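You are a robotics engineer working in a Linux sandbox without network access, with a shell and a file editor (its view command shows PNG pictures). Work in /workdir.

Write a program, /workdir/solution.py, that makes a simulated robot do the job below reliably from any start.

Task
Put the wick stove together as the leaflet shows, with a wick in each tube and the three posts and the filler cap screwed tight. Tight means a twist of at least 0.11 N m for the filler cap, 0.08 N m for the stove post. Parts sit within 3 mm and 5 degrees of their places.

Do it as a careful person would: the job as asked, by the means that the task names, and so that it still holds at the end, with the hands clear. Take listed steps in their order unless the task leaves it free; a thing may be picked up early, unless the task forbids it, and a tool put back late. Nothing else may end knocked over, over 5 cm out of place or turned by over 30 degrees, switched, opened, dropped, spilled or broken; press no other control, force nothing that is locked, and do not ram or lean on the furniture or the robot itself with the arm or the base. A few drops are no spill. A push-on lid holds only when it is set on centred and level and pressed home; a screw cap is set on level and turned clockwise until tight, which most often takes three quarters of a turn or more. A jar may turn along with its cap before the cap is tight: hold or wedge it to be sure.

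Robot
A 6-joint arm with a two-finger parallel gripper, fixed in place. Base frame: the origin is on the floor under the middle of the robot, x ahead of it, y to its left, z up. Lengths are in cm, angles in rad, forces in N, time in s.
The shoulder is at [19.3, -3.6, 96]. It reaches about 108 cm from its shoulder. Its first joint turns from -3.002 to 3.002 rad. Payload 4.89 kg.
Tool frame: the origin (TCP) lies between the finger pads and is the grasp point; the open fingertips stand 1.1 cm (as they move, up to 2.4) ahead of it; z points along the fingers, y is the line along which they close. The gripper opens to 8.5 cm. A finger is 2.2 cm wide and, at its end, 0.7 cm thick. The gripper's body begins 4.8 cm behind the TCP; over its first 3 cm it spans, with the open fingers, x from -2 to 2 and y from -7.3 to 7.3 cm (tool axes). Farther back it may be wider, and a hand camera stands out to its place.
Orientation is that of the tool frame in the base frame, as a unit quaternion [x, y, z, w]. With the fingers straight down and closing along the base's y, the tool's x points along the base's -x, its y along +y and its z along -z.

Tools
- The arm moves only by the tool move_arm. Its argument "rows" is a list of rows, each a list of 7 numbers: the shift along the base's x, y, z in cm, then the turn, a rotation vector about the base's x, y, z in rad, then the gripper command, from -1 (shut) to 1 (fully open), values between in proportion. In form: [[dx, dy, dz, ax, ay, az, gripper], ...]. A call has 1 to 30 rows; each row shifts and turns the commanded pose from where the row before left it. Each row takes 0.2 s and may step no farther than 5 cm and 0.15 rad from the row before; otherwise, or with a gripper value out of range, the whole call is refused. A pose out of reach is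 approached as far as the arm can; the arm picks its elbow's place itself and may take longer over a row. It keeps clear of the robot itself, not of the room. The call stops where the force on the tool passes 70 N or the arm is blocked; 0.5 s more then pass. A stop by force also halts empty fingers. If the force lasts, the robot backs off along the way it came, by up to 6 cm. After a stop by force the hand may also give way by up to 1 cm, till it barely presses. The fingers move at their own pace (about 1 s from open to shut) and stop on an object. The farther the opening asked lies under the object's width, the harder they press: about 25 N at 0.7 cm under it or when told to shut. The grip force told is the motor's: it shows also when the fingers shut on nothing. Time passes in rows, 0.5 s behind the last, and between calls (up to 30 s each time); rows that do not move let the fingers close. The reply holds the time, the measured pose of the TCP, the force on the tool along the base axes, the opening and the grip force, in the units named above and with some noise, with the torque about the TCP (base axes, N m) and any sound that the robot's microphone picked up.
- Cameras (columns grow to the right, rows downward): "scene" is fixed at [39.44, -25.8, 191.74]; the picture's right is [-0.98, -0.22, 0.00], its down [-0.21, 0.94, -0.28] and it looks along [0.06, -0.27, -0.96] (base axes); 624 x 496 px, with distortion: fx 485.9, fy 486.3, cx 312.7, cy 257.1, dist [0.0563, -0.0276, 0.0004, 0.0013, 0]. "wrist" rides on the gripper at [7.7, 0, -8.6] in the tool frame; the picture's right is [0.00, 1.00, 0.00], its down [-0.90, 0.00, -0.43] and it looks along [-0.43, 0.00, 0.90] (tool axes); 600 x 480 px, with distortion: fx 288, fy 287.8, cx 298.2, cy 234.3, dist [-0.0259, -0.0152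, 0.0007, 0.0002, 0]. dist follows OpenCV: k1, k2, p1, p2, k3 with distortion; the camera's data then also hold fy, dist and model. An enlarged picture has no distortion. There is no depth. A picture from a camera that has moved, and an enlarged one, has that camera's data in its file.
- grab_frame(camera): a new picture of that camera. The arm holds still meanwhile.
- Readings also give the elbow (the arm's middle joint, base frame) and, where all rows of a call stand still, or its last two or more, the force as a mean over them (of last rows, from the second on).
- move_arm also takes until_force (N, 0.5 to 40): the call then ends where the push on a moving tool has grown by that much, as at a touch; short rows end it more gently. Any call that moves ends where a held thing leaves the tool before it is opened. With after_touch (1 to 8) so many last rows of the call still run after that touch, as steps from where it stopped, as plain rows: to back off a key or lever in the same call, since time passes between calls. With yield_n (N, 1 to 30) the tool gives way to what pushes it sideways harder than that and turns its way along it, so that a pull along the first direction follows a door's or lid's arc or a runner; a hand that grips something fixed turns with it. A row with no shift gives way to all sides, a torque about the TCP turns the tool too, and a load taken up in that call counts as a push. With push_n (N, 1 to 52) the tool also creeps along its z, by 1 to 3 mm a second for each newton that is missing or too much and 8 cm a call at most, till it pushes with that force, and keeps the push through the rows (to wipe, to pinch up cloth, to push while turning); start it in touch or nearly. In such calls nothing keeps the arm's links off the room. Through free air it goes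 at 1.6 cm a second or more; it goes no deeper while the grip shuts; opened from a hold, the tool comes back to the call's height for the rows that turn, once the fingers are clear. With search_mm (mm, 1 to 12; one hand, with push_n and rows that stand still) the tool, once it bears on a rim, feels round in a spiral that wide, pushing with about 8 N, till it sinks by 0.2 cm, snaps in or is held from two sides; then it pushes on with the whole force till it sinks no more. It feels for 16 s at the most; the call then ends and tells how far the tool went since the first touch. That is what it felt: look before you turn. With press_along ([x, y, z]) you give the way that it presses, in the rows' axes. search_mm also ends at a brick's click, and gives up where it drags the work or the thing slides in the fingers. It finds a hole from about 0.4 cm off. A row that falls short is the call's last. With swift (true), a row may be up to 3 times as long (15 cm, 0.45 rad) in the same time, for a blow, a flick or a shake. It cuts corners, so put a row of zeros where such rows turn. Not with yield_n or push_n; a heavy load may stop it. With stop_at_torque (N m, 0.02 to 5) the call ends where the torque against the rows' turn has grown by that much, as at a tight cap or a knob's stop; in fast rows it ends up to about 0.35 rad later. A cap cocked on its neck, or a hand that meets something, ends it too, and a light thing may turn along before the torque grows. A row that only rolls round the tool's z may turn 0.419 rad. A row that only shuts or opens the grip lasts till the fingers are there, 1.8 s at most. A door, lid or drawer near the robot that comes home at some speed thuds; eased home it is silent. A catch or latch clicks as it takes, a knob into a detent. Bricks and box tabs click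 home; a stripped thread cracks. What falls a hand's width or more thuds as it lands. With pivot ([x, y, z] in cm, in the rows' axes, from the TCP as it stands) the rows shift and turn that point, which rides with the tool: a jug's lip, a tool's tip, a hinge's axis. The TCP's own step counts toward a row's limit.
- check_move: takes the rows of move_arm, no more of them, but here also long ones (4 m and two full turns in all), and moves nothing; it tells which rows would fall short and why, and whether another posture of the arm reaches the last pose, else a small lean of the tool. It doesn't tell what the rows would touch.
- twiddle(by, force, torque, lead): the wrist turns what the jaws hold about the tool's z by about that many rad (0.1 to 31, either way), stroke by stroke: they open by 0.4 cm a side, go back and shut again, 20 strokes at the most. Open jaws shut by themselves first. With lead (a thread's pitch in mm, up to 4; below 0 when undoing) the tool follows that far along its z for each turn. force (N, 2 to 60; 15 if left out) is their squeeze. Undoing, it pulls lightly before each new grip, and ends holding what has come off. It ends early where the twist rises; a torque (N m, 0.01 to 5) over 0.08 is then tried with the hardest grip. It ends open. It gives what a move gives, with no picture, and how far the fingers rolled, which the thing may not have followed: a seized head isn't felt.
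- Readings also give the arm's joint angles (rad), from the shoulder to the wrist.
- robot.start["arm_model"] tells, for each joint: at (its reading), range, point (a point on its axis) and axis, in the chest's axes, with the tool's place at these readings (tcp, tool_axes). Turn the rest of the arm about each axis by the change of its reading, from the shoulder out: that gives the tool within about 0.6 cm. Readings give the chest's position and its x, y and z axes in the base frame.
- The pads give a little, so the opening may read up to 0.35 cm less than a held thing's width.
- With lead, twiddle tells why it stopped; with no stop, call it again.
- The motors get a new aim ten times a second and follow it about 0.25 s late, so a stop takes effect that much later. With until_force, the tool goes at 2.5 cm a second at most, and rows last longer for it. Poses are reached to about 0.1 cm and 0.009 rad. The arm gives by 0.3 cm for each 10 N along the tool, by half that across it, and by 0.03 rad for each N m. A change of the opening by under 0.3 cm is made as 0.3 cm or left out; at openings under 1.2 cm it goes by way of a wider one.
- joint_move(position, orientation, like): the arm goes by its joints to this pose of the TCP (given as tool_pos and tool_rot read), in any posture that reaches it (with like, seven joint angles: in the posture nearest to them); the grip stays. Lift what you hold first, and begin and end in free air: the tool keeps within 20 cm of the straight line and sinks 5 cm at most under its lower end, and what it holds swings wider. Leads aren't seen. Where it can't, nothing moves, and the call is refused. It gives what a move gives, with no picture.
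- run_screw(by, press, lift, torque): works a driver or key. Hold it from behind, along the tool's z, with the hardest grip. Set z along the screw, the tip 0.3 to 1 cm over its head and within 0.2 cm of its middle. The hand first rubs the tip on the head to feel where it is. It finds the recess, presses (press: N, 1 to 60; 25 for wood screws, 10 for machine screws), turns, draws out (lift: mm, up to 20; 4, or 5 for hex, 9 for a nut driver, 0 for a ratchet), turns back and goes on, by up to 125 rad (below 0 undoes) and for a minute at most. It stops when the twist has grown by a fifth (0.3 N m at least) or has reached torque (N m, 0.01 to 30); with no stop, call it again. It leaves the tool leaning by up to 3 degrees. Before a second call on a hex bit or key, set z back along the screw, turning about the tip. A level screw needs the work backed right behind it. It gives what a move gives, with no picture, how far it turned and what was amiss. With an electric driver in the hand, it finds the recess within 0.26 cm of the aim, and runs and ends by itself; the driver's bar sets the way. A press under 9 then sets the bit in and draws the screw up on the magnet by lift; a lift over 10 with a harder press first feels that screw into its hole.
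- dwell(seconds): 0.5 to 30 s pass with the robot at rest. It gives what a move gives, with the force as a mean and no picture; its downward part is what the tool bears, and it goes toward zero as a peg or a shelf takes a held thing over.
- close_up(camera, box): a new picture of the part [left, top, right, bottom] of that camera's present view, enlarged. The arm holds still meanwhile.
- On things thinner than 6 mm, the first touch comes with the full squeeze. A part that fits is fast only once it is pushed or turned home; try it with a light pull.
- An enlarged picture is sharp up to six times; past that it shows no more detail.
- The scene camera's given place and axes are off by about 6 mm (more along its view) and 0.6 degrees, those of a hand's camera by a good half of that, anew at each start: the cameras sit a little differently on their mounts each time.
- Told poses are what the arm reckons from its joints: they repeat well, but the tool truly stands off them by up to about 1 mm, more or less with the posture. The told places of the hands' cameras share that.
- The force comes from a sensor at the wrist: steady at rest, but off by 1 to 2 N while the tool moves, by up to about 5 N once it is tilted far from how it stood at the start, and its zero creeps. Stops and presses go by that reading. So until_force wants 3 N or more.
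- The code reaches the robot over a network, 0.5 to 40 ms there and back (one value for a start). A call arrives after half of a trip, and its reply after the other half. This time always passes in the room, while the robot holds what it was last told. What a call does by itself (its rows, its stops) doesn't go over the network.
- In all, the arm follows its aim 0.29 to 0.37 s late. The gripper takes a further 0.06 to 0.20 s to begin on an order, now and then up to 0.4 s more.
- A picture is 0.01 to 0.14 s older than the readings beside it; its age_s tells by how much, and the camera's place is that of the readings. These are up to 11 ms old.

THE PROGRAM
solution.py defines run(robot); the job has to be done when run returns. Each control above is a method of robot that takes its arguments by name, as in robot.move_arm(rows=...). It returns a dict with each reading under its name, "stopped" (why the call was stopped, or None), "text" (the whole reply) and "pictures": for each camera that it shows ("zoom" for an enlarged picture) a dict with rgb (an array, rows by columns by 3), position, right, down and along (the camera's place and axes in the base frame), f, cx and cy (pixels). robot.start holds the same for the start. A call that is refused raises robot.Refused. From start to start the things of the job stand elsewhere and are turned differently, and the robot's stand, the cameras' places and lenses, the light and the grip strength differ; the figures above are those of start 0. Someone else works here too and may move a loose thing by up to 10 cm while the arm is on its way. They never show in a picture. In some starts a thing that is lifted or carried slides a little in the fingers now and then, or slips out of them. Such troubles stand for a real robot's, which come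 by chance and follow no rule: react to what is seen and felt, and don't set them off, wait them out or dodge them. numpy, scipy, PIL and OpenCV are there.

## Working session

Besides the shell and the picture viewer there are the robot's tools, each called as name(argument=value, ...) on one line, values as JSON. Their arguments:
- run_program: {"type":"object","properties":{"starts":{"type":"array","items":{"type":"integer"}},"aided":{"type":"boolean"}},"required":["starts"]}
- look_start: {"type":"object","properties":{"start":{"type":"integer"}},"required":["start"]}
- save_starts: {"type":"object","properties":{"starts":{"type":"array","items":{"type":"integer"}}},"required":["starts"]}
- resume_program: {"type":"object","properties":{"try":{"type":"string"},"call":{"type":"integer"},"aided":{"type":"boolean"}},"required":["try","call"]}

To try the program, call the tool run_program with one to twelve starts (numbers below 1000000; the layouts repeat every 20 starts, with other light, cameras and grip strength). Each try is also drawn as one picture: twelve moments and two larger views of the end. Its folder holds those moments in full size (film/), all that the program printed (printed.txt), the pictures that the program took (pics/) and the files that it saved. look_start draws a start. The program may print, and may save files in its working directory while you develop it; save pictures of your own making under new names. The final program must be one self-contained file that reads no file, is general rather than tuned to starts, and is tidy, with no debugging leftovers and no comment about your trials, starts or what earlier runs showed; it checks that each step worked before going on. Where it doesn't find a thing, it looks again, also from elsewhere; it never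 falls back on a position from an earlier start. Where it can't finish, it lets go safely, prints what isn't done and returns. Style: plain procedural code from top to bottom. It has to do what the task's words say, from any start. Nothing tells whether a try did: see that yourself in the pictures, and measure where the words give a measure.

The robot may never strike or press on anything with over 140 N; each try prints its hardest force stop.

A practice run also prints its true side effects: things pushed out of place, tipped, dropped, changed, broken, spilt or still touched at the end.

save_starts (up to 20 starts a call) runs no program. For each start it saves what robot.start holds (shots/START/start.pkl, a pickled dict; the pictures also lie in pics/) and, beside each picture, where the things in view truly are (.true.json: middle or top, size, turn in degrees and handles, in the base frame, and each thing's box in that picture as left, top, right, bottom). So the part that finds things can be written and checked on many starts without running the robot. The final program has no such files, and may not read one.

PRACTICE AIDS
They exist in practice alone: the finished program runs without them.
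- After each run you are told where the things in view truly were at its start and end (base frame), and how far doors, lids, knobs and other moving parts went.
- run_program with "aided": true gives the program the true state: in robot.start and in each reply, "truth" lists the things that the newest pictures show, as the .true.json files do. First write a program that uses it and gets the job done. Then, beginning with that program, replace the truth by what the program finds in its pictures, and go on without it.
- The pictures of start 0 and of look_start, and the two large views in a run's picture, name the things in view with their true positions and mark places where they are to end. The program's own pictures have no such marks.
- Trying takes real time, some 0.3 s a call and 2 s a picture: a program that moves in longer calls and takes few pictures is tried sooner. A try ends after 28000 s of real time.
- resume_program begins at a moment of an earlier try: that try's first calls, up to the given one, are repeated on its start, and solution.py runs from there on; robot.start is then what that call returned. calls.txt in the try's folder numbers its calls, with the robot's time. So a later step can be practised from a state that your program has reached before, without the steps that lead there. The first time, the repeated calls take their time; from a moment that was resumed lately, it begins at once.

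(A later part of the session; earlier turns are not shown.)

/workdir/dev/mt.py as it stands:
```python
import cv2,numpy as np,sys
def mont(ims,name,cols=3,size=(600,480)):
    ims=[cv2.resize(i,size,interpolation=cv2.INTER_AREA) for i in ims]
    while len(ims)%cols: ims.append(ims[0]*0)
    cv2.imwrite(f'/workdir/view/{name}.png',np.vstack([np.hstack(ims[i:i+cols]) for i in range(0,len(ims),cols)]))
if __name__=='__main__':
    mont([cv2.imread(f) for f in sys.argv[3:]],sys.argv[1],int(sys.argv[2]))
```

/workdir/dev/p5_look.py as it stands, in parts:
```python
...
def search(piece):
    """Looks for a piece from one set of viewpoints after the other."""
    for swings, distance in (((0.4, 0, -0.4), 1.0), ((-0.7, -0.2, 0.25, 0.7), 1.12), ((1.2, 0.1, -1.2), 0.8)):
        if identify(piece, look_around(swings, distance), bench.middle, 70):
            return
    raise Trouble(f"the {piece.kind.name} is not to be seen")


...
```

```bash
cd /workdir; sed -n '/STEP/,$p' runs/024_start1/log.txt | cut -c1-260 | head -40; echo; sed -n '/STEP/,$p' runs/024_start3/log.txt | cut -c1-260 | head -24
```

```text
[35] STEP 1 filler cap
[35] PLAN_GRASP filler cap [ 34.17  -56.004  75.728] lean 0.00 roll 0.74
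[39]   fit#41 fit_standing filler cap q=0.94 n=78 [ 34.283 -55.981  72.919] d [-0.037  0.024  0.   ] [0. 0. 0.] tilt 0.000
[41]   move_arm {'until_force': 6} 9 z 75.77 F [-0.1, 0.3, 0.0] T [-0.06, -0.05, -0.01] w 4.63 
[46]   fit#42 check_hold filler cap q=0.94 n=68 [ 34.3   -55.906  76.884] d [0.037 0.022 0.008] [-0.006  0.01   0.   ] tilt 0.012
[51]   fit#43 check_hold filler cap q=0.87 n=69 [ 52.857 -48.318  84.12 ] d [-0.    -0.002 -0.002] [-0.001 -0.009 -0.   ] tilt 0.006
[52]   fit#44 track_tank tank q=0.76 n=86 [ 58.389 -54.023  72.923] d [-0.005  0.012  0.004] [0.    0.    0.001] tilt 0.000
[54]   fit#45 check_hold filler cap q=0.83 n=70 [ 52.786 -48.3    81.039] d [-0.002  0.003 -0.004] [-0.006  0.001  0.   ] tilt 0.003
[55]   fit#46 track_tank tank q=0.97 n=29 [ 58.396 -54.018  72.921] d [ 0.007  0.005 -0.001] [ 0.  0. -0.] tilt 0.000
[57]   move_arm {'until_force': 4} 18 z 82.82 F [0.0, 0.0, -0.1] T [0.04, 0.02, 0.02] w 2.95 stopped in row 9: the force on the tool changed by as much as was asked; the commanded pose now lies on the row's line, as far along as the tool got
[58]   move_arm {'until_force': 4} 10 z 82.82 F [0.0, -0.5, -0.3] T [0.03, -0.03, 0.03] w 2.95 stopped in row 4: the force on the tool changed by as much as was asked; the commanded pose now lies on the row's line, as far along as the tool got
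[58] SINK filler cap attempt 0 gap 0.65 off [-0.001  0.02 ]
[64]   twiddle {'by': 20.0, 'force': 20, 'torque': 0.17, 'lead': 3.0} 0 z 81.66 F [0.4, 0.1, -0.4] T [-0.02, 0.03, -0.01] w 4.37 mean force: [0.26, 0.03, -0.41] fingers rolled: 1.1 strokes: 2 stopped: the twist at the wrist rose to the torque asked for
[64] SCREW_TIGHT filler cap False
[67]   fit#47 track_tank tank q=0.87 n=467 [ 58.416 -53.974  72.955] d [0.02  0.044 0.034] [ 0.     0.    -0.008] tilt 0.000
[68]   fit#48 <genexpr> filler cap q=0.86 n=77 [ 52.89  -48.173  79.802] d [-0.005  0.011  0.547] [-0.009 -0.005 -0.   ] tilt 0.010
[68]   fit#49 <genexpr> filler cap q=0.95 n=78 [ 52.88  -48.161  79.83 ] d [-0.014  0.003 -0.075] [-0.001  0.005  0.   ] tilt 0.002
[71]   fit#50 track_tank tank q=0.90 n=538 [ 58.394 -53.981  72.936] d [-0.022 -0.007 -0.019] [0. 0. 0.] tilt 0.000
[72]   fit#51 <genexpr> filler cap q=0.95 n=78 [ 52.888 -48.201  79.73 ] d [ 0.016 -0.008  0.494] [0.007 0.009 0.   ] tilt 0.012
[72]   fit#52 <genexpr> filler cap q=0.96 n=78 [ 52.873 -48.187  79.804] d [ 0.017 -0.017 -0.007] [0.004 0.005 0.   ] tilt 0.008
[72] SITS_RIGHT filler cap False [ 0.003 -0.005  0.568]
[72] TROUBLE the filler cap does not sit right
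[72] PLAN_GRASP filler cap [ 52.873 -48.187  82.613] lean 0.00 roll 0.72
[76]   fit#53 fit_standing tank q=0.98 n=338 [ 58.39  -53.972  72.936] d [-0.004  0.009  0.   ] [0.    0.    0.001] tilt 0.000
[78]   move_arm {'until_force': 6} 9 z 82.75 F [0.1, 0.0, 0.1] T [-0.02, -0.01, 0.01] w 4.68 
[81]   fit#54 check_hold filler cap q=0.51 n=76 [ 52.871 -48.076  83.63 ] d [0.001 0.007 0.128] [ 0.006  0.032 -0.   ] tilt 0.039
[81]   fit#55 check_hold filler cap q=0.84 n=70 [ 52.703 -47.973  83.717] d [ 0.012 -0.014 -0.025] [-0.005 -0.023  0.006] tilt 0.225
[86]   fit#56 check_hold filler cap q=0.44 n=68 [ 52.843 -48.151  84.134] d [ 0.053  0.03  -0.011] [-0.023  0.028  0.022] tilt 0.040
[86]   fit#57 check_hold filler cap q=0.71 n=68 [ 52.751 -48.131  83.939] d [-0.042  0.048  0.044] [-0.021 -0.012  0.042] tilt 0.231
[87]   fit#58 track_tank tank q=0.15 n=123 [ 58.396 -53.992  72.936] d [ 0.005 -0.02  -0.   ] [0.    0.    0.001] tilt 0.000
[88]   fit#59 fit_standing tank q=0.17 n=264 [ 57.958 -53.369  72.936] d [0.018 0.003 0.   ] [0.    0.    0.007] tilt 0.000
[89]   fit#60 fit_standing tank q=0.21 n=190 [ 58.668 -52.951  72.919] d [-0.151  0.164  0.   ] [0.    0.    0.073] tilt 0.000
[89]   fit#61 fit_standing tank q=0.24 n=292 [ 67.659 -67.636  72.919] d [ 0.269 -0.235  0.   ] [0.    0.    0.005] tilt 0.000
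[89]   fit#62 fit_standing tank q=0.26 n=330 [ 51.904 -62.576  72.919] d [ 0.085 -0.033  0.   ] [ 0.     0.    -0.002] tilt 0.000
[89]   fit#63 fit_standing tank q=0.11 n=468 [ 45.71  -48.04   72.919] d [0.034 0.003 0.   ] [0.    0.    0.003] tilt 0.000
[89] IDENTIFY tank [ 58.668 -52.951  72.919]
[90]   fit#64 fit_standing tank q=0.19 n=224 [ 57.853 -52.854  72.919] d [ 0.085 -0.053  0.   ] [0.   0.   0.01] tilt 0.000
[91]   fit#65 fit_standing tank q=0.20 n=264 [ 58.147 -50.588  72.919] d [-0.093 -0.065  0.   ] [0.    0.    0.009] tilt 0.000
[91]   fit#66 fit_standing tank q=0.28 n=333 [ 51.867 -62.538  72.919] d [ 0.057 -0.015  0.   ] [ 0.     0.    -0.003] tilt 0.000
[91]   fit#67 fit_standing tank q=0.27 n=298 [ 65.983 -66.128  72.919] d [ 0.173 -0.106  0.   ] [ 0.     0.    -0.059] tilt 0.000

[36] STEP 1 filler cap
[36] PLAN_GRASP filler cap [ 35.291 -71.476  75.675] lean 0.00 roll 0.17
[40]   fit#41 fit_standing filler cap q=0.92 n=78 [ 35.472 -71.514  72.865] d [ 0.03  -0.038  0.   ] [0. 0. 0.] tilt 0.000
[42]   move_arm {'until_force': 6} 9 z 75.80 F [0.2, -0.3, 0.4] T [0.05, 0.03, 0.02] w 4.65 
[45]   fit#42 check_hold filler cap q=0.96 n=68 [ 35.519 -71.511  76.909] d [-0.022  0.048 -0.008] [ 0.002 -0.011 -0.   ] tilt 0.012
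[50]   fit#43 check_hold filler cap q=0.94 n=68 [ 40.802 -48.963  84.038] d [ 0.006 -0.    -0.01 ] [ 0.001 -0.003  0.   ] tilt 0.006
[51]   fit#44 track_tank tank q=0.87 n=99 [ 45.886 -55.198  72.854] d [ 0.008 -0.011 -0.011] [0.    0.    0.001] tilt 0.000
[53]   fit#45 check_hold filler cap q=0.97 n=68 [ 40.845 -48.989  80.991] d [-0.004  0.     0.005] [-0.002 -0.    -0.   ] tilt 0.003
[54]   fit#46 track_tank tank q=1.00 n=28 [ 45.891 -55.213  72.854] d [ 0.005 -0.015 -0.001] [0. 0. 0.] tilt 0.000
[56]   move_arm {'until_force': 4} 17 z 82.72 F [-0.4, 1.1, 0.7] T [0.02, 0.04, 0.02] w 3.01 stopped in row 9: the force on the tool changed by as much as was asked; the commanded pose now lies on the row's line, as far along as the tool got
[57]   move_arm {'until_force': 4} 10 z 82.72 F [0.3, 0.1, 0.9] T [0.0, 0.07, 0.02] w 3.01 stopped in row 5: the force on the tool changed by as much as was asked; the commanded pose now lies on the row's line, as far along as the tool got
[57] SINK filler cap attempt 0 gap 0.65 off [-0.001  0.027]
[59]   move_arm {} 10 z 81.22 F [-2.9, 1.8, 6.5] T [0.14, -0.03, 0.08] w 3.43 stops so far: 1, the hardest at 73 N stopped in row 10: the force on the tool passed its limit at 73 N (the readings are from after the stop); the commanded pose is now the measured 
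[63]   twiddle {'by': 20.0, 'force': 20, 'torque': 0.17, 'lead': 3.0} 0 z 81.65 F [0.0, 0.2, 0.0] T [-0.01, -0.01, -0.01] w 4.44 mean force: [-0.18, 0.1, 0.16] stops so far: 1, the hardest at 73 N fingers rolled: 7.313 strokes: 7 stopped: the twist at the wris
[63] SCREW_TIGHT filler cap True
[66]   fit#47 track_tank tank q=0.87 n=325 [ 45.899 -55.076  72.844] d [ 0.008  0.137 -0.01 ] [ 0.    0.   -0.01] tilt 0.000
[67]   fit#48 <genexpr> filler cap q=0.97 n=77 [ 40.911 -48.798  79.427] d [0.012 0.032 0.284] [-0.002 -0.006  0.   ] tilt 0.006
[67]   fit#49 <genexpr> filler cap q=0.97 n=77 [ 40.91  -48.786  79.459] d [ 0.012  0.018 -0.335] [-0.008 -0.004  0.   ] tilt 0.006
[70]   fit#50 track_tank tank q=0.93 n=440 [ 45.91  -55.072  72.844] d [0.011 0.004 0.   ] [ 0.  0. -0.] tilt 0.000
[71]   fit#51 <genexpr> filler cap q=0.95 n=77 [ 40.928 -48.802  79.385] d [0.015 0.022 0.241] [ 0.008 -0.005 -0.   ] tilt 0.010
[71]   fit#52 <genexpr> filler cap q=0.96 n=77 [ 40.926 -48.792  79.424] d [ 0.001 -0.001 -0.003] [ 0.008 -0.     0.   ] tilt 0.009
[71] SITS_RIGHT filler cap False [ 0.016 -0.03   0.28 ]
[71] TROUBLE the filler cap does not sit right
[71] PLAN_GRASP filler cap [ 40.926 -48.792  82.234] lean 0.00 roll 0.75
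```

```bash
cd /workdir; sed -n '/STEP/,$p' runs/024_start0/log.txt | cut -c1-200 | grep -v "check_hold.*q=0.[89]\|track_tank.*q=0.[789]" | head -70
```

```text
[30] STEP 1 filler cap
[30] PLAN_GRASP filler cap [ 53.507 -83.511  75.91 ] lean 0.30 roll 0.40
[34]   fit#39 fit_standing filler cap q=0.91 n=79 [ 54.141 -83.971  72.881] d [ 0.097 -0.07   0.   ] [0. 0. 0.] tilt 0.000
[36]   move_arm {'until_force': 6} 9 z 76.00 F [-0.6, 0.6, -0.2] T [-0.08, -0.09, 0.01] w 4.63 
[53]   move_arm {'until_force': 4} 18 z 82.95 F [-1.3, 0.5, -1.6] T [-0.05, -0.1, 0.0] w 3.0 stopped in row 10: the force on the tool changed by as much as was asked; the commanded pose now lies on th
[54]   move_arm {'until_force': 4} 10 z 82.95 F [-0.6, 0.3, 0.6] T [-0.05, -0.1, 0.01] w 3.0 stopped in row 5: the force on the tool changed by as much as was asked; the commanded pose now lies on the
[54] SINK filler cap attempt 0 gap 0.63 off [-0.018  0.028]
[60]   twiddle {'by': 20.0, 'force': 20, 'torque': 0.17, 'lead': 3.0} 0 z 81.67 F [0.5, 0.3, 0.3] T [-0.04, 0.07, -0.01] w 4.44 mean force: [0.44, 0.38, 0.27] fingers rolled: 7.383 strokes: 5 stopped:
[60] SCREW_TIGHT filler cap True
[64]   fit#46 <genexpr> filler cap q=0.91 n=78 [ 40.48  -55.233  79.46 ] d [0.015 0.013 0.27 ] [-0.003 -0.008  0.   ] tilt 0.008
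[64]   fit#47 <genexpr> filler cap q=0.91 n=78 [ 40.489 -55.221  79.466] d [ 0.042 -0.003 -0.352] [ 0.013 -0.027 -0.001] tilt 0.029
[68]   fit#49 <genexpr> filler cap q=0.95 n=78 [ 40.484 -55.252  79.431] d [0.015 0.007 0.231] [ 0.006 -0.011  0.   ] tilt 0.012
[68]   fit#50 <genexpr> filler cap q=0.92 n=78 [ 40.491 -55.239  79.487] d [0.007 0.007 0.017] [ 0.005 -0.002  0.   ] tilt 0.010
[68] SITS_RIGHT filler cap True [0. 0. 0.]
[68] STATE s5 call 68 t 136 real 220
[68] STEP 5 burner plate
[68] PLAN_GRASP burner plate [ 60.611 -46.795  76.631] lean 0.00 roll -0.34
[72]   fit#51 fit_standing burner plate q=0.93 n=959 [ 60.763 -46.823  72.881] d [ 0.002 -0.029  0.   ] [0.    0.    0.003] tilt 0.000
[74]   move_arm {'until_force': 6} 9 z 76.84 F [0.3, 0.2, 0.8] T [-0.04, 0.05, 0.01] w 4.15 
[80] PLAN_GRASP burner plate [ 60.763 -46.823  76.631] lean 0.00 roll -0.34
[84]   fit#52 fit_standing burner plate q=0.05 n=974 [ 60.545 -46.515  72.881] d [0.082 0.008 0.   ] [ 0.     0.    -0.048] tilt 0.000
[85]   fit#53 fit_standing burner plate q=0.83 n=641 [ 62.886 -53.648  72.881] d [-0.091 -0.038  0.   ] [0.    0.    0.014] tilt 0.000
[85] IDENTIFY burner plate [ 62.886 -53.648  72.881]
[86]   fit#54 fit_standing burner plate q=0.92 n=642 [ 62.926 -53.684  72.881] d [ 0.04  -0.036  0.   ] [ 0.     0.    -0.001] tilt 0.000
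[86] PLAN_GRASP burner plate [ 62.926 -53.684  76.631] lean 0.00 roll -0.09
[90]   fit#55 fit_standing burner plate q=0.93 n=965 [ 62.944 -53.686  72.881] d [ 0.018 -0.002  0.   ] [0. 0. 0.] tilt 0.000
[92]   move_arm {'until_force': 6} 9 z 76.78 F [0.3, 0.3, 0.9] T [-0.03, 0.05, 0.0] w 4.2 
[108]   move_arm {'until_force': 4} 19 z 84.75 F [0.3, 0.1, 0.9] T [-0.04, 0.01, 0.0] w 2.35 stopped in row 19: the force on the tool changed by as much as was asked; the commanded pose now lies on th
[108] SINK burner plate attempt 0 gap -0.07 off [-0.013 -0.021]
[113]   fit#62 <genexpr> burner plate q=0.91 n=897 [ 46.165 -60.815  80.874] d [-0.003 -0.02  -0.064] [-0.     0.001  0.003] tilt 0.001
[113]   fit#63 <genexpr> burner plate q=0.91 n=897 [ 46.165 -60.815  80.873] d [0.011 0.002 0.002] [-0.002 -0.003  0.003] tilt 0.001
[113] SITS_RIGHT burner plate True [-0.012  0.016 -0.064]
[113] STATE s10 call 113 t 185 real 288
[113] STEP 10 wick
[113] PLAN_GRASP wick [ 49.877 -38.947  80.007] lean 0.00 roll 1.54
[117]   fit#64 fit_standing wick block q=0.79 n=593 [ 53.128 -34.175  72.881] d [-0.021 -0.026  0.   ] [ 0.     0.    -0.001] tilt 0.000
[119]   move_arm {'until_force': 6} 9 z 80.15 F [0.1, 0.3, 0.8] T [-0.04, 0.02, -0.01] w 1.99 
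[127]   fit#66 check_hold wick q=0.72 n=76 [ 42.725 -59.45   85.808] d [ 0.03  -0.004 -0.057] [ 0.001 -0.002  0.   ] tilt 0.005
[130]   fit#68 check_hold wick q=0.77 n=75 [ 42.81  -59.477  82.826] d [ 0.019  0.006 -0.039] [-0.001 -0.002  0.   ] tilt 0.006
[133]   move_arm {'until_force': 4} 26 z 85.64 F [0.0, 0.3, 0.7] T [-0.06, 0.08, 0.01] w 0.72 stopped in row 26: the force on the tool changed by as much as was asked; the commanded pose now lies on t
[133] SINK wick attempt 0 gap 0.14 off [-0.074  0.05 ]
[138]   fit#71 <genexpr> wick q=0.81 n=67 [ 42.764 -59.432  79.113] d [0.019 0.006 0.221] [-0.004 -0.012 -0.   ] tilt 0.013
[138]   fit#72 <genexpr> wick q=0.81 n=67 [ 42.679 -59.387  79.251] d [0.007 0.001 0.219] [-0.002 -0.013 -0.   ] tilt 0.007
[138] SITS_RIGHT wick True [0. 0. 0.]
[138] STATE s11 call 138 t 213 real 332
[138] STEP 11 wick
[138] PLAN_GRASP wick [ 47.687 -35.955  80.007] lean 0.00 roll 1.03
[142]   fit#73 fit_standing wick block q=0.81 n=444 [ 53.157 -34.194  72.881] d [ 0.029 -0.02   0.   ] [0. 0. 0.] tilt 0.000
[144]   move_arm {'until_force': 6} 9 z 80.11 F [0.1, 0.2, 0.9] T [-0.01, 0.02, 0.0] w 2.04 
[148]   fit#74 check_hold wick q=0.74 n=77 [ 47.617 -35.944  77.422] d [ 0.099  0.013 -0.051] [0.002 0.004 0.   ] tilt 0.006
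[153]   fit#75 check_hold wick q=0.78 n=77 [ 42.833 -62.192  86.545] d [ 0.025 -0.012 -0.054] [ 0.002 -0.003 -0.   ] tilt 0.006
[154]   fit#76 track_tank tank q=0.68 n=228 [ 46.2   -60.84   72.889] d [ 0.021 -0.024 -0.003] [0. 0. 0.] tilt 0.000
[156]   fit#77 check_hold wick q=0.68 n=77 [ 42.854 -62.308  82.849] d [ 0.013 -0.006 -0.029] [ 0.002 -0.     0.   ] tilt 0.002
[157]   fit#78 track_tank tank q=0.62 n=203 [ 46.214 -60.83   72.887] d [ 0.014  0.01  -0.002] [0.    0.    0.001] tilt 0.000
[159]   move_arm {'until_force': 4} 26 z 85.63 F [0.6, 0.1, 0.9] T [-0.02, 0.04, 0.0] w 0.72 stopped in row 26: the force on the tool changed by as much as was asked; the commanded pose now lies on th
[159] SINK wick attempt 0 gap 0.14 off [0.007 0.013]
[164]   fit#80 <genexpr> wick q=0.68 n=68 [ 42.765 -62.349  79.137] d [-0.029 -0.039  0.229] [-0.011  0.007 -0.   ] tilt 0.013
[164]   fit#81 <genexpr> wick q=0.78 n=68 [ 42.817 -62.3    79.279] d [ 0.016 -0.004  0.228] [-0.013  0.006 -0.   ] tilt 0.012
[168]   fit#83 <genexpr> wick q=0.68 n=70 [ 42.757 -62.329  79.016] d [-0.027 -0.04   0.111] [ 0.002  0.    -0.   ] tilt 0.002
[168]   fit#84 <genexpr> wick q=0.75 n=70 [ 42.809 -62.283  79.391] d [ 0.002 -0.003  0.115] [ 0.001  0.001 -0.   ] tilt 0.011
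[168] SITS_RIGHT wick False [-0.013 -0.022  0.486]
[168] TROUBLE the wick does not sit right
[168] PLAN_GRASP wick [ 42.809 -62.283  86.017] lean 0.00 roll 0.19
[172]   fit#85 fit_standing tank q=0.87 n=1420 [ 46.184 -60.831  72.905] d [ 0.    -0.002  0.   ] [ 0.     0.    -0.001] tilt 0.000
[174]   move_arm {'until_force': 6} 9 z 86.14 F [0.4, 0.1, 0.5] T [0.0, 0.07, 0.0] w 2.04 
[180]   fit#86 check_hold wick q=0.57 n=87 [ 42.636 -62.086  83.427] d [ 0.247 -0.109 -0.015] [ 0.028  0.043 -0.001] tilt 0.052
[180]   fit#87 check_hold wick q=0.66 n=91 [ 42.527 -61.845  82.622] d [ 0.025 -0.007 -0.053] [ 0.004 -0.002 -0.003] tilt 0.152
[185]   fit#88 check_hold wick q=0.51 n=89 [ 42.831 -62.246  86.56 ] d [-0.017  0.008 -0.035] [-0.    -0.009 -0.   ] tilt 0.009
[185]   fit#89 check_hold wick q=0.75 n=83 [ 43.008 -61.927  86.999] d [ 0.019  0.013 -0.029] [ 0.001 -0.009 -0.   ] tilt 0.148
[191]   fit#93 check_hold wick q=0.77 n=82 [ 42.725 -62.184  82.774] d [ 0.016  0.008 -0.035] [-0.002 -0.002 -0.   ] tilt 0.006
```

```bash
cd /workdir; python3 dev/mt.py wk 3 runs/024_start0/fits/0{68,71,73,77,81,87}.jpg; grep -n "stiff wick" -A12 shots/0/pics/*scene*.true.json | tr -d ' \n' | cut -c1-600
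```

```text
1:{"time_s":0.0,"things":[{"name":"stovetank","centre":[46.3,-61.0,77.6],"size":[20.4,20.4,9.2],"yaw":-133.0,"tilt":0,"foot_top_z":[73.0,82.2],"box":[274,212,358,296]},{"name":"burnerplate","centre":[60.8,-46.9,74.4],"size":[12.1,12.1,2.8],"yaw":-138.0,"tilt":0,"foot_top_z":[73.0,75.8],"box":[222,273,272,322]},{"name":"stiffwick","centre":[56.3,-29.4,76.3],"size":[0.8,0.7,5.6],"yaw":-142.0,"tilt":0,"foot_top_z":[73.5,79.1]},{"name":"stiffwick","centre":[53.4,-31.6,76.3],"size":[0.8,0.7,5.6],"yaw":-142.0,"tilt":0,"foot_top_z":[73.5,79.1]},{"name":"stiffwick","centre":[50.6,-33.8,76.3],"size":[0
```

View /workdir/view/wk.png

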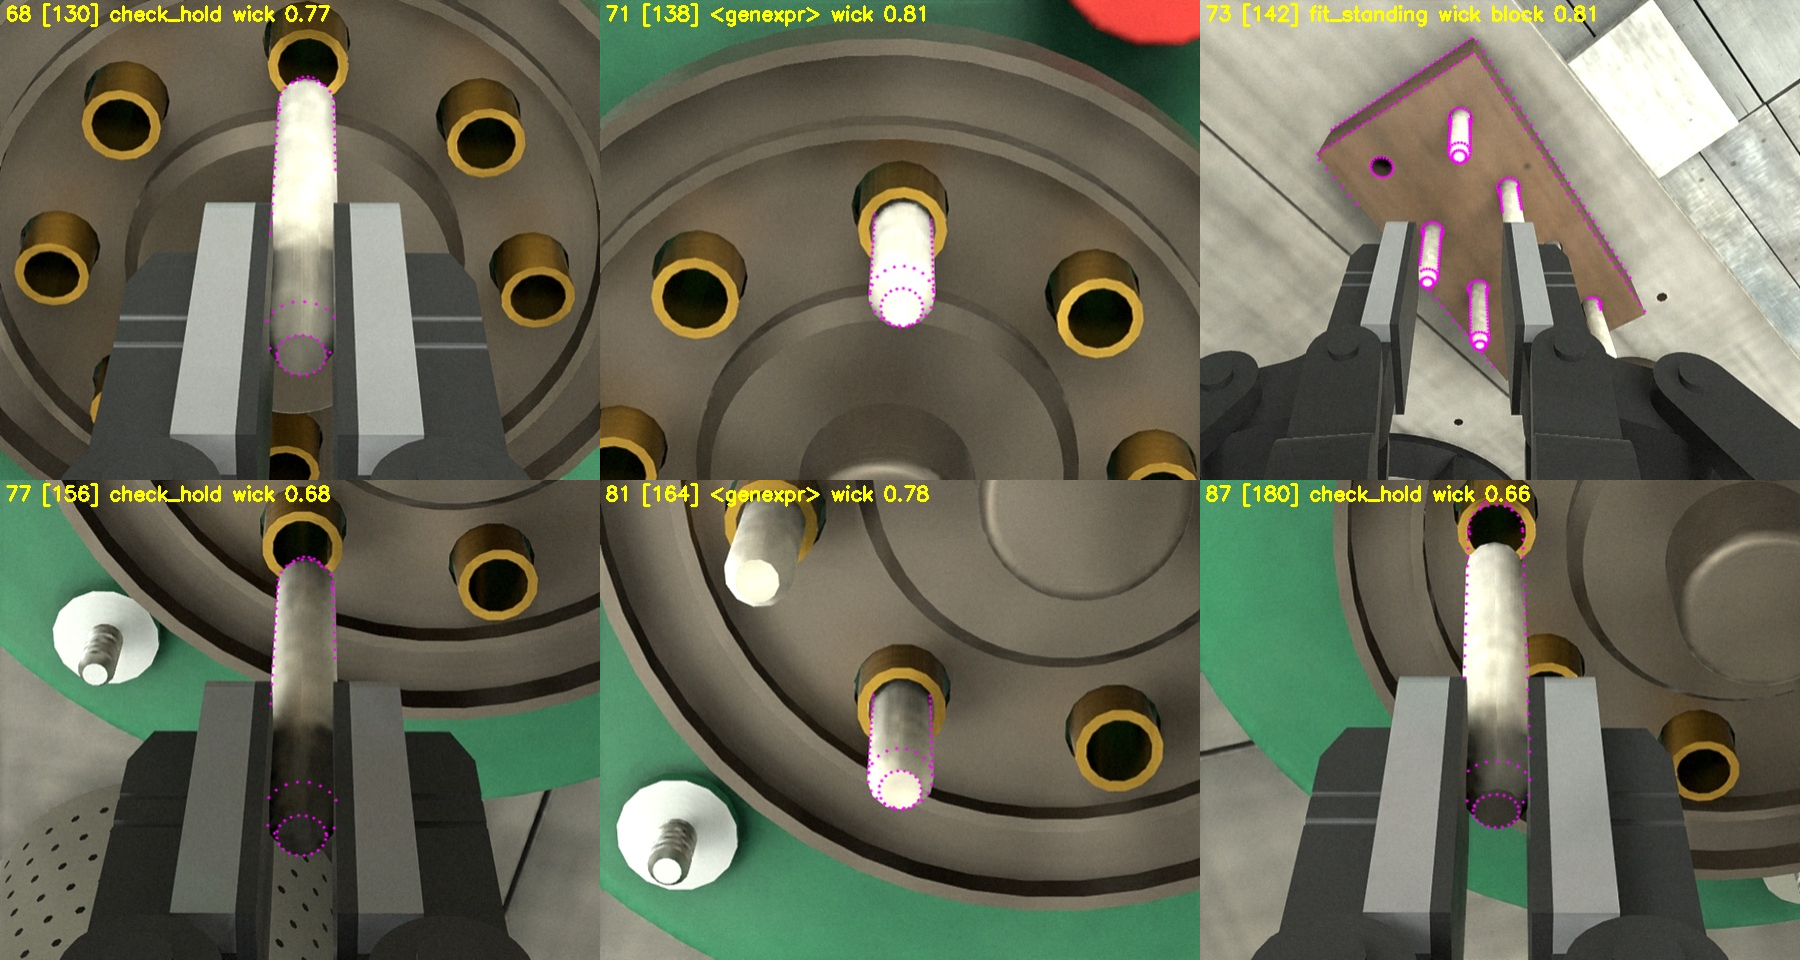

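```bash
cd /workdir; ls runs/024_start0/pics | sed -n '40,62p' | tr '\n' ' '; cat dev/devlib.py; grep -n "^ *\(130\|138\|164\)\b" runs/024_start0/calls.txt | cut -c1-150
```

```text
077_zoom.png 080_zoom.json 080_zoom.png 081_zoom.json 081_zoom.png 086_zoom.json 086_zoom.png 100_zoom.json 100_zoom.png 101_wrist.json 101_wrist.png 102_zoom.json 102_zoom.png 106_zoom.json 106_zoom.png 114_zoom.json 114_zoom.png 120_zoom.json 120_zoom.png 121_zoom.json 121_zoom.png 123_zoom.json 123_zoom.png import pickle,sys,json,time
for _f in ('p1_arm.py','p2_vision.py'): exec(open('/workdir/dev/'+_f).read())
from mt import mont
np.set_printoptions(suppress=True,precision=3,linewidth=200)
def oldviews(run,name,st):
    x=pickle.load(open(f'/workdir/dev/cal{st}.pkl','rb')); V=[]
    for l in pickle.load(open(f'/workdir/runs/{run}_start{st}/log.pkl','rb')):
        if l[0]!=name: continue
        v=make_view(l[3] if run!='007' else l[2])
        if np.linalg.norm(v.told[0][2])<150: v.pose=chain(v.told,(x[:3],turn(-x[3:6])))
        V.append(v)
    return V,x
def draw(v,form,pose,gain=1.3,k=2):
    im=cv2.resize((v.rgb[...,::-1]*gain).clip(0,255).astype(np.uint8),None,fx=k,fy=k,interpolation=cv2.INTER_CUBIC)
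    P,_=outline(v,form,pose)
    for u in project(v,carry(pose,P)): cv2.circle(im,tuple(np.round(((u+.5)*k-.5)*16).astype(int)),20,(255,0,255),-1,cv2.LINE_AA,4)
    return im
def fitdims(V,make,x0,pose,spreads=None,reach=5):
    """make(x)->shape ; fits dims x plus xy/yaw"""
    x=np.r_[x0,0,0,0].astype(float); base=x.copy(); n=len(x0)
    sp=np.r_[np.ones(n)*.3 if spreads is None else spreads,.3,.3,.02]
    P=lambda x:(pose[0]+[x[n],x[n+1],0],spin(x[n+2])@pose[1])
    for w in (reach,reach,3,2.5,2,2):
        f=make(x[:n]); M=[]
        for v in V:
            loc,found,nor,wt=match_edges(v,f,P(x),w)
            d=np.linalg.norm(loc[:,None]-f.edges[None,:,:3],axis=2); ok=d.min(1)<1e-9
            M.append((d.argmin(1)[ok],found[ok],nor[ok],wt[ok]))
        def mis(d):
            e=make((base+d)[:n]).edges[:,:3]; e=carry(P(base+d),e)
            return np.concatenate([((project(v,e[m[0]])-m[1])*m[2]).sum(1) for v,m in zip(V,M)])
        W=np.concatenate([m[3] for m in M]); x=base+solve(mis,W,x-base,sp,.6*w)
    return x[:n],P(x),np.mean((np.abs(mis(x-base))<1.2)&(W>.15))
_hoop=hoop
def H(r,z,at=(0,0),n=60):
    a=(np.arange(n)+.5)*2*np.pi/n; c,s=np.cos(a),np.sin(a)
    return np.stack([at[0]+r*c,at[1]+r*s,z+0*a,-s,c,0*a],1)
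130:130 202.8 s close_up
138:138 213.2 s close_up
164:164 244.7 s close_up
```

```bash
cd /workdir; python3 - <<'E'
import cv2,numpy as np,json
T=[]
for f,box in (('130',(240,50,370,150)),('130',(240,290,370,390)),('138',(240,240,370,340)),('164',(90,50,220,150)),('164',(240,250,370,350)),('156',(240,50,370,150))):
    im=cv2.imread(f'runs/024_start0/pics/{f}_zoom.png'); x0,y0,x1,y1=box
    T.append(cv2.resize(im[y0:y1,x0:x1],None,fx=4,fy=4,interpolation=cv2.INTER_CUBIC))
cv2.imwrite('view/wk.png',np.vstack([np.hstack(T[:3]),np.hstack(T[3:])]))
E
```

```text
[ WARN:0@0.015] global loadsave.cpp:275 findDecoder imread_('runs/024_start0/pics/130_zoom.png'): can't open/read file: check file path/integrity
Traceback (most recent call last):
  File "<stdin>", line 5, in <module>
TypeError: 'NoneType' object is not subscriptable
```

View /workdir/view/wk.png

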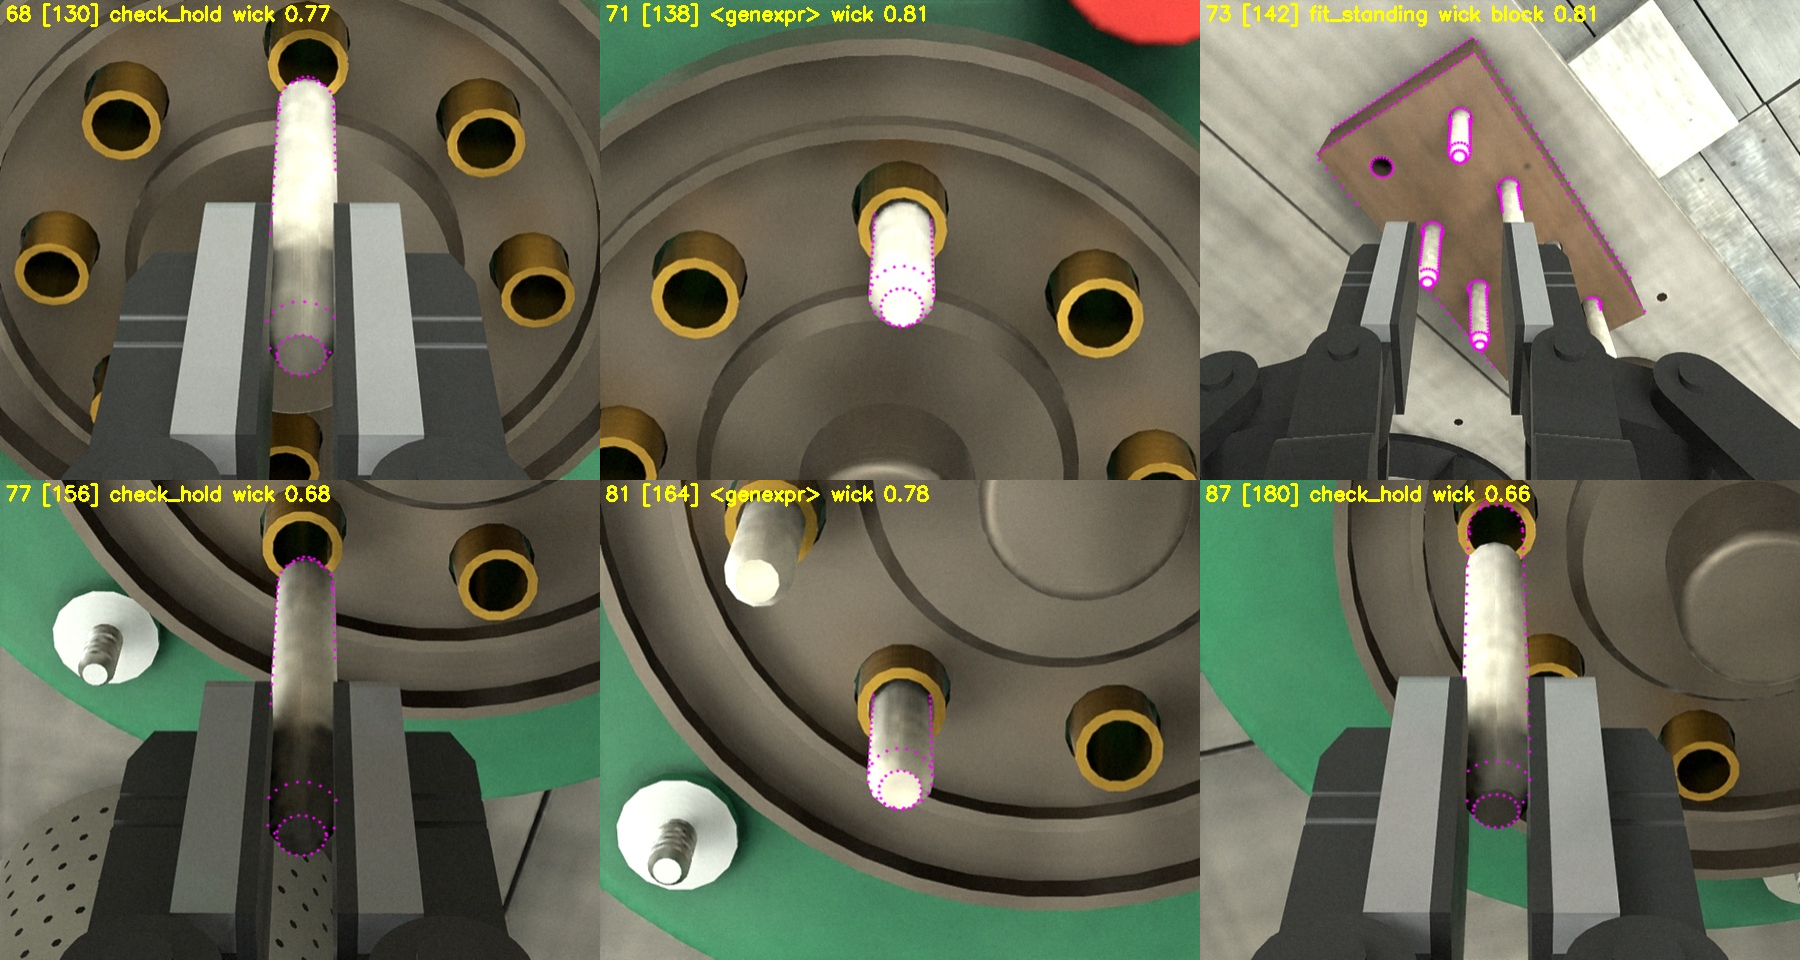

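```bash
cd /workdir; cat > dev/pic.py <<'E'
import glob,re
def pic(run,call):
    calls=[int(l.split()[0]) for l in open(f'/workdir/runs/{run}/calls.txt') if re.search('close_up|grab_frame',l)]
    F=[f for f in sorted(glob.glob(f'/workdir/runs/{run}/pics/*.png'),key=lambda f:int(f.split('/')[-1].split('_')[0])) if '/000_' not in f]
    return F[calls.index(call)] if len(F)==len(calls) else (len(F),len(calls))
E
cd dev; python3 - <<'E'
import cv2,numpy as np
from pic import pic
print(pic('024_start0',130))
T=[]
for f,box in ((130,(240,50,370,150)),(130,(240,290,370,390)),(138,(240,240,370,340)),(164,(90,50,220,150)),(164,(240,250,370,350)),(156,(240,50,370,150))):
    im=cv2.imread(pic('024_start0',f)); x0,y0,x1,y1=box
    T.append(cv2.resize(im[y0:y1,x0:x1],None,fx=3,fy=3,interpolation=cv2.INTER_CUBIC))
cv2.imwrite('../view/wk2.png',np.vstack([np.hstack(T[:3]),np.hstack(T[3:])]))
E
```

```text
/workdir/runs/024_start0/pics/150_zoom.png
```

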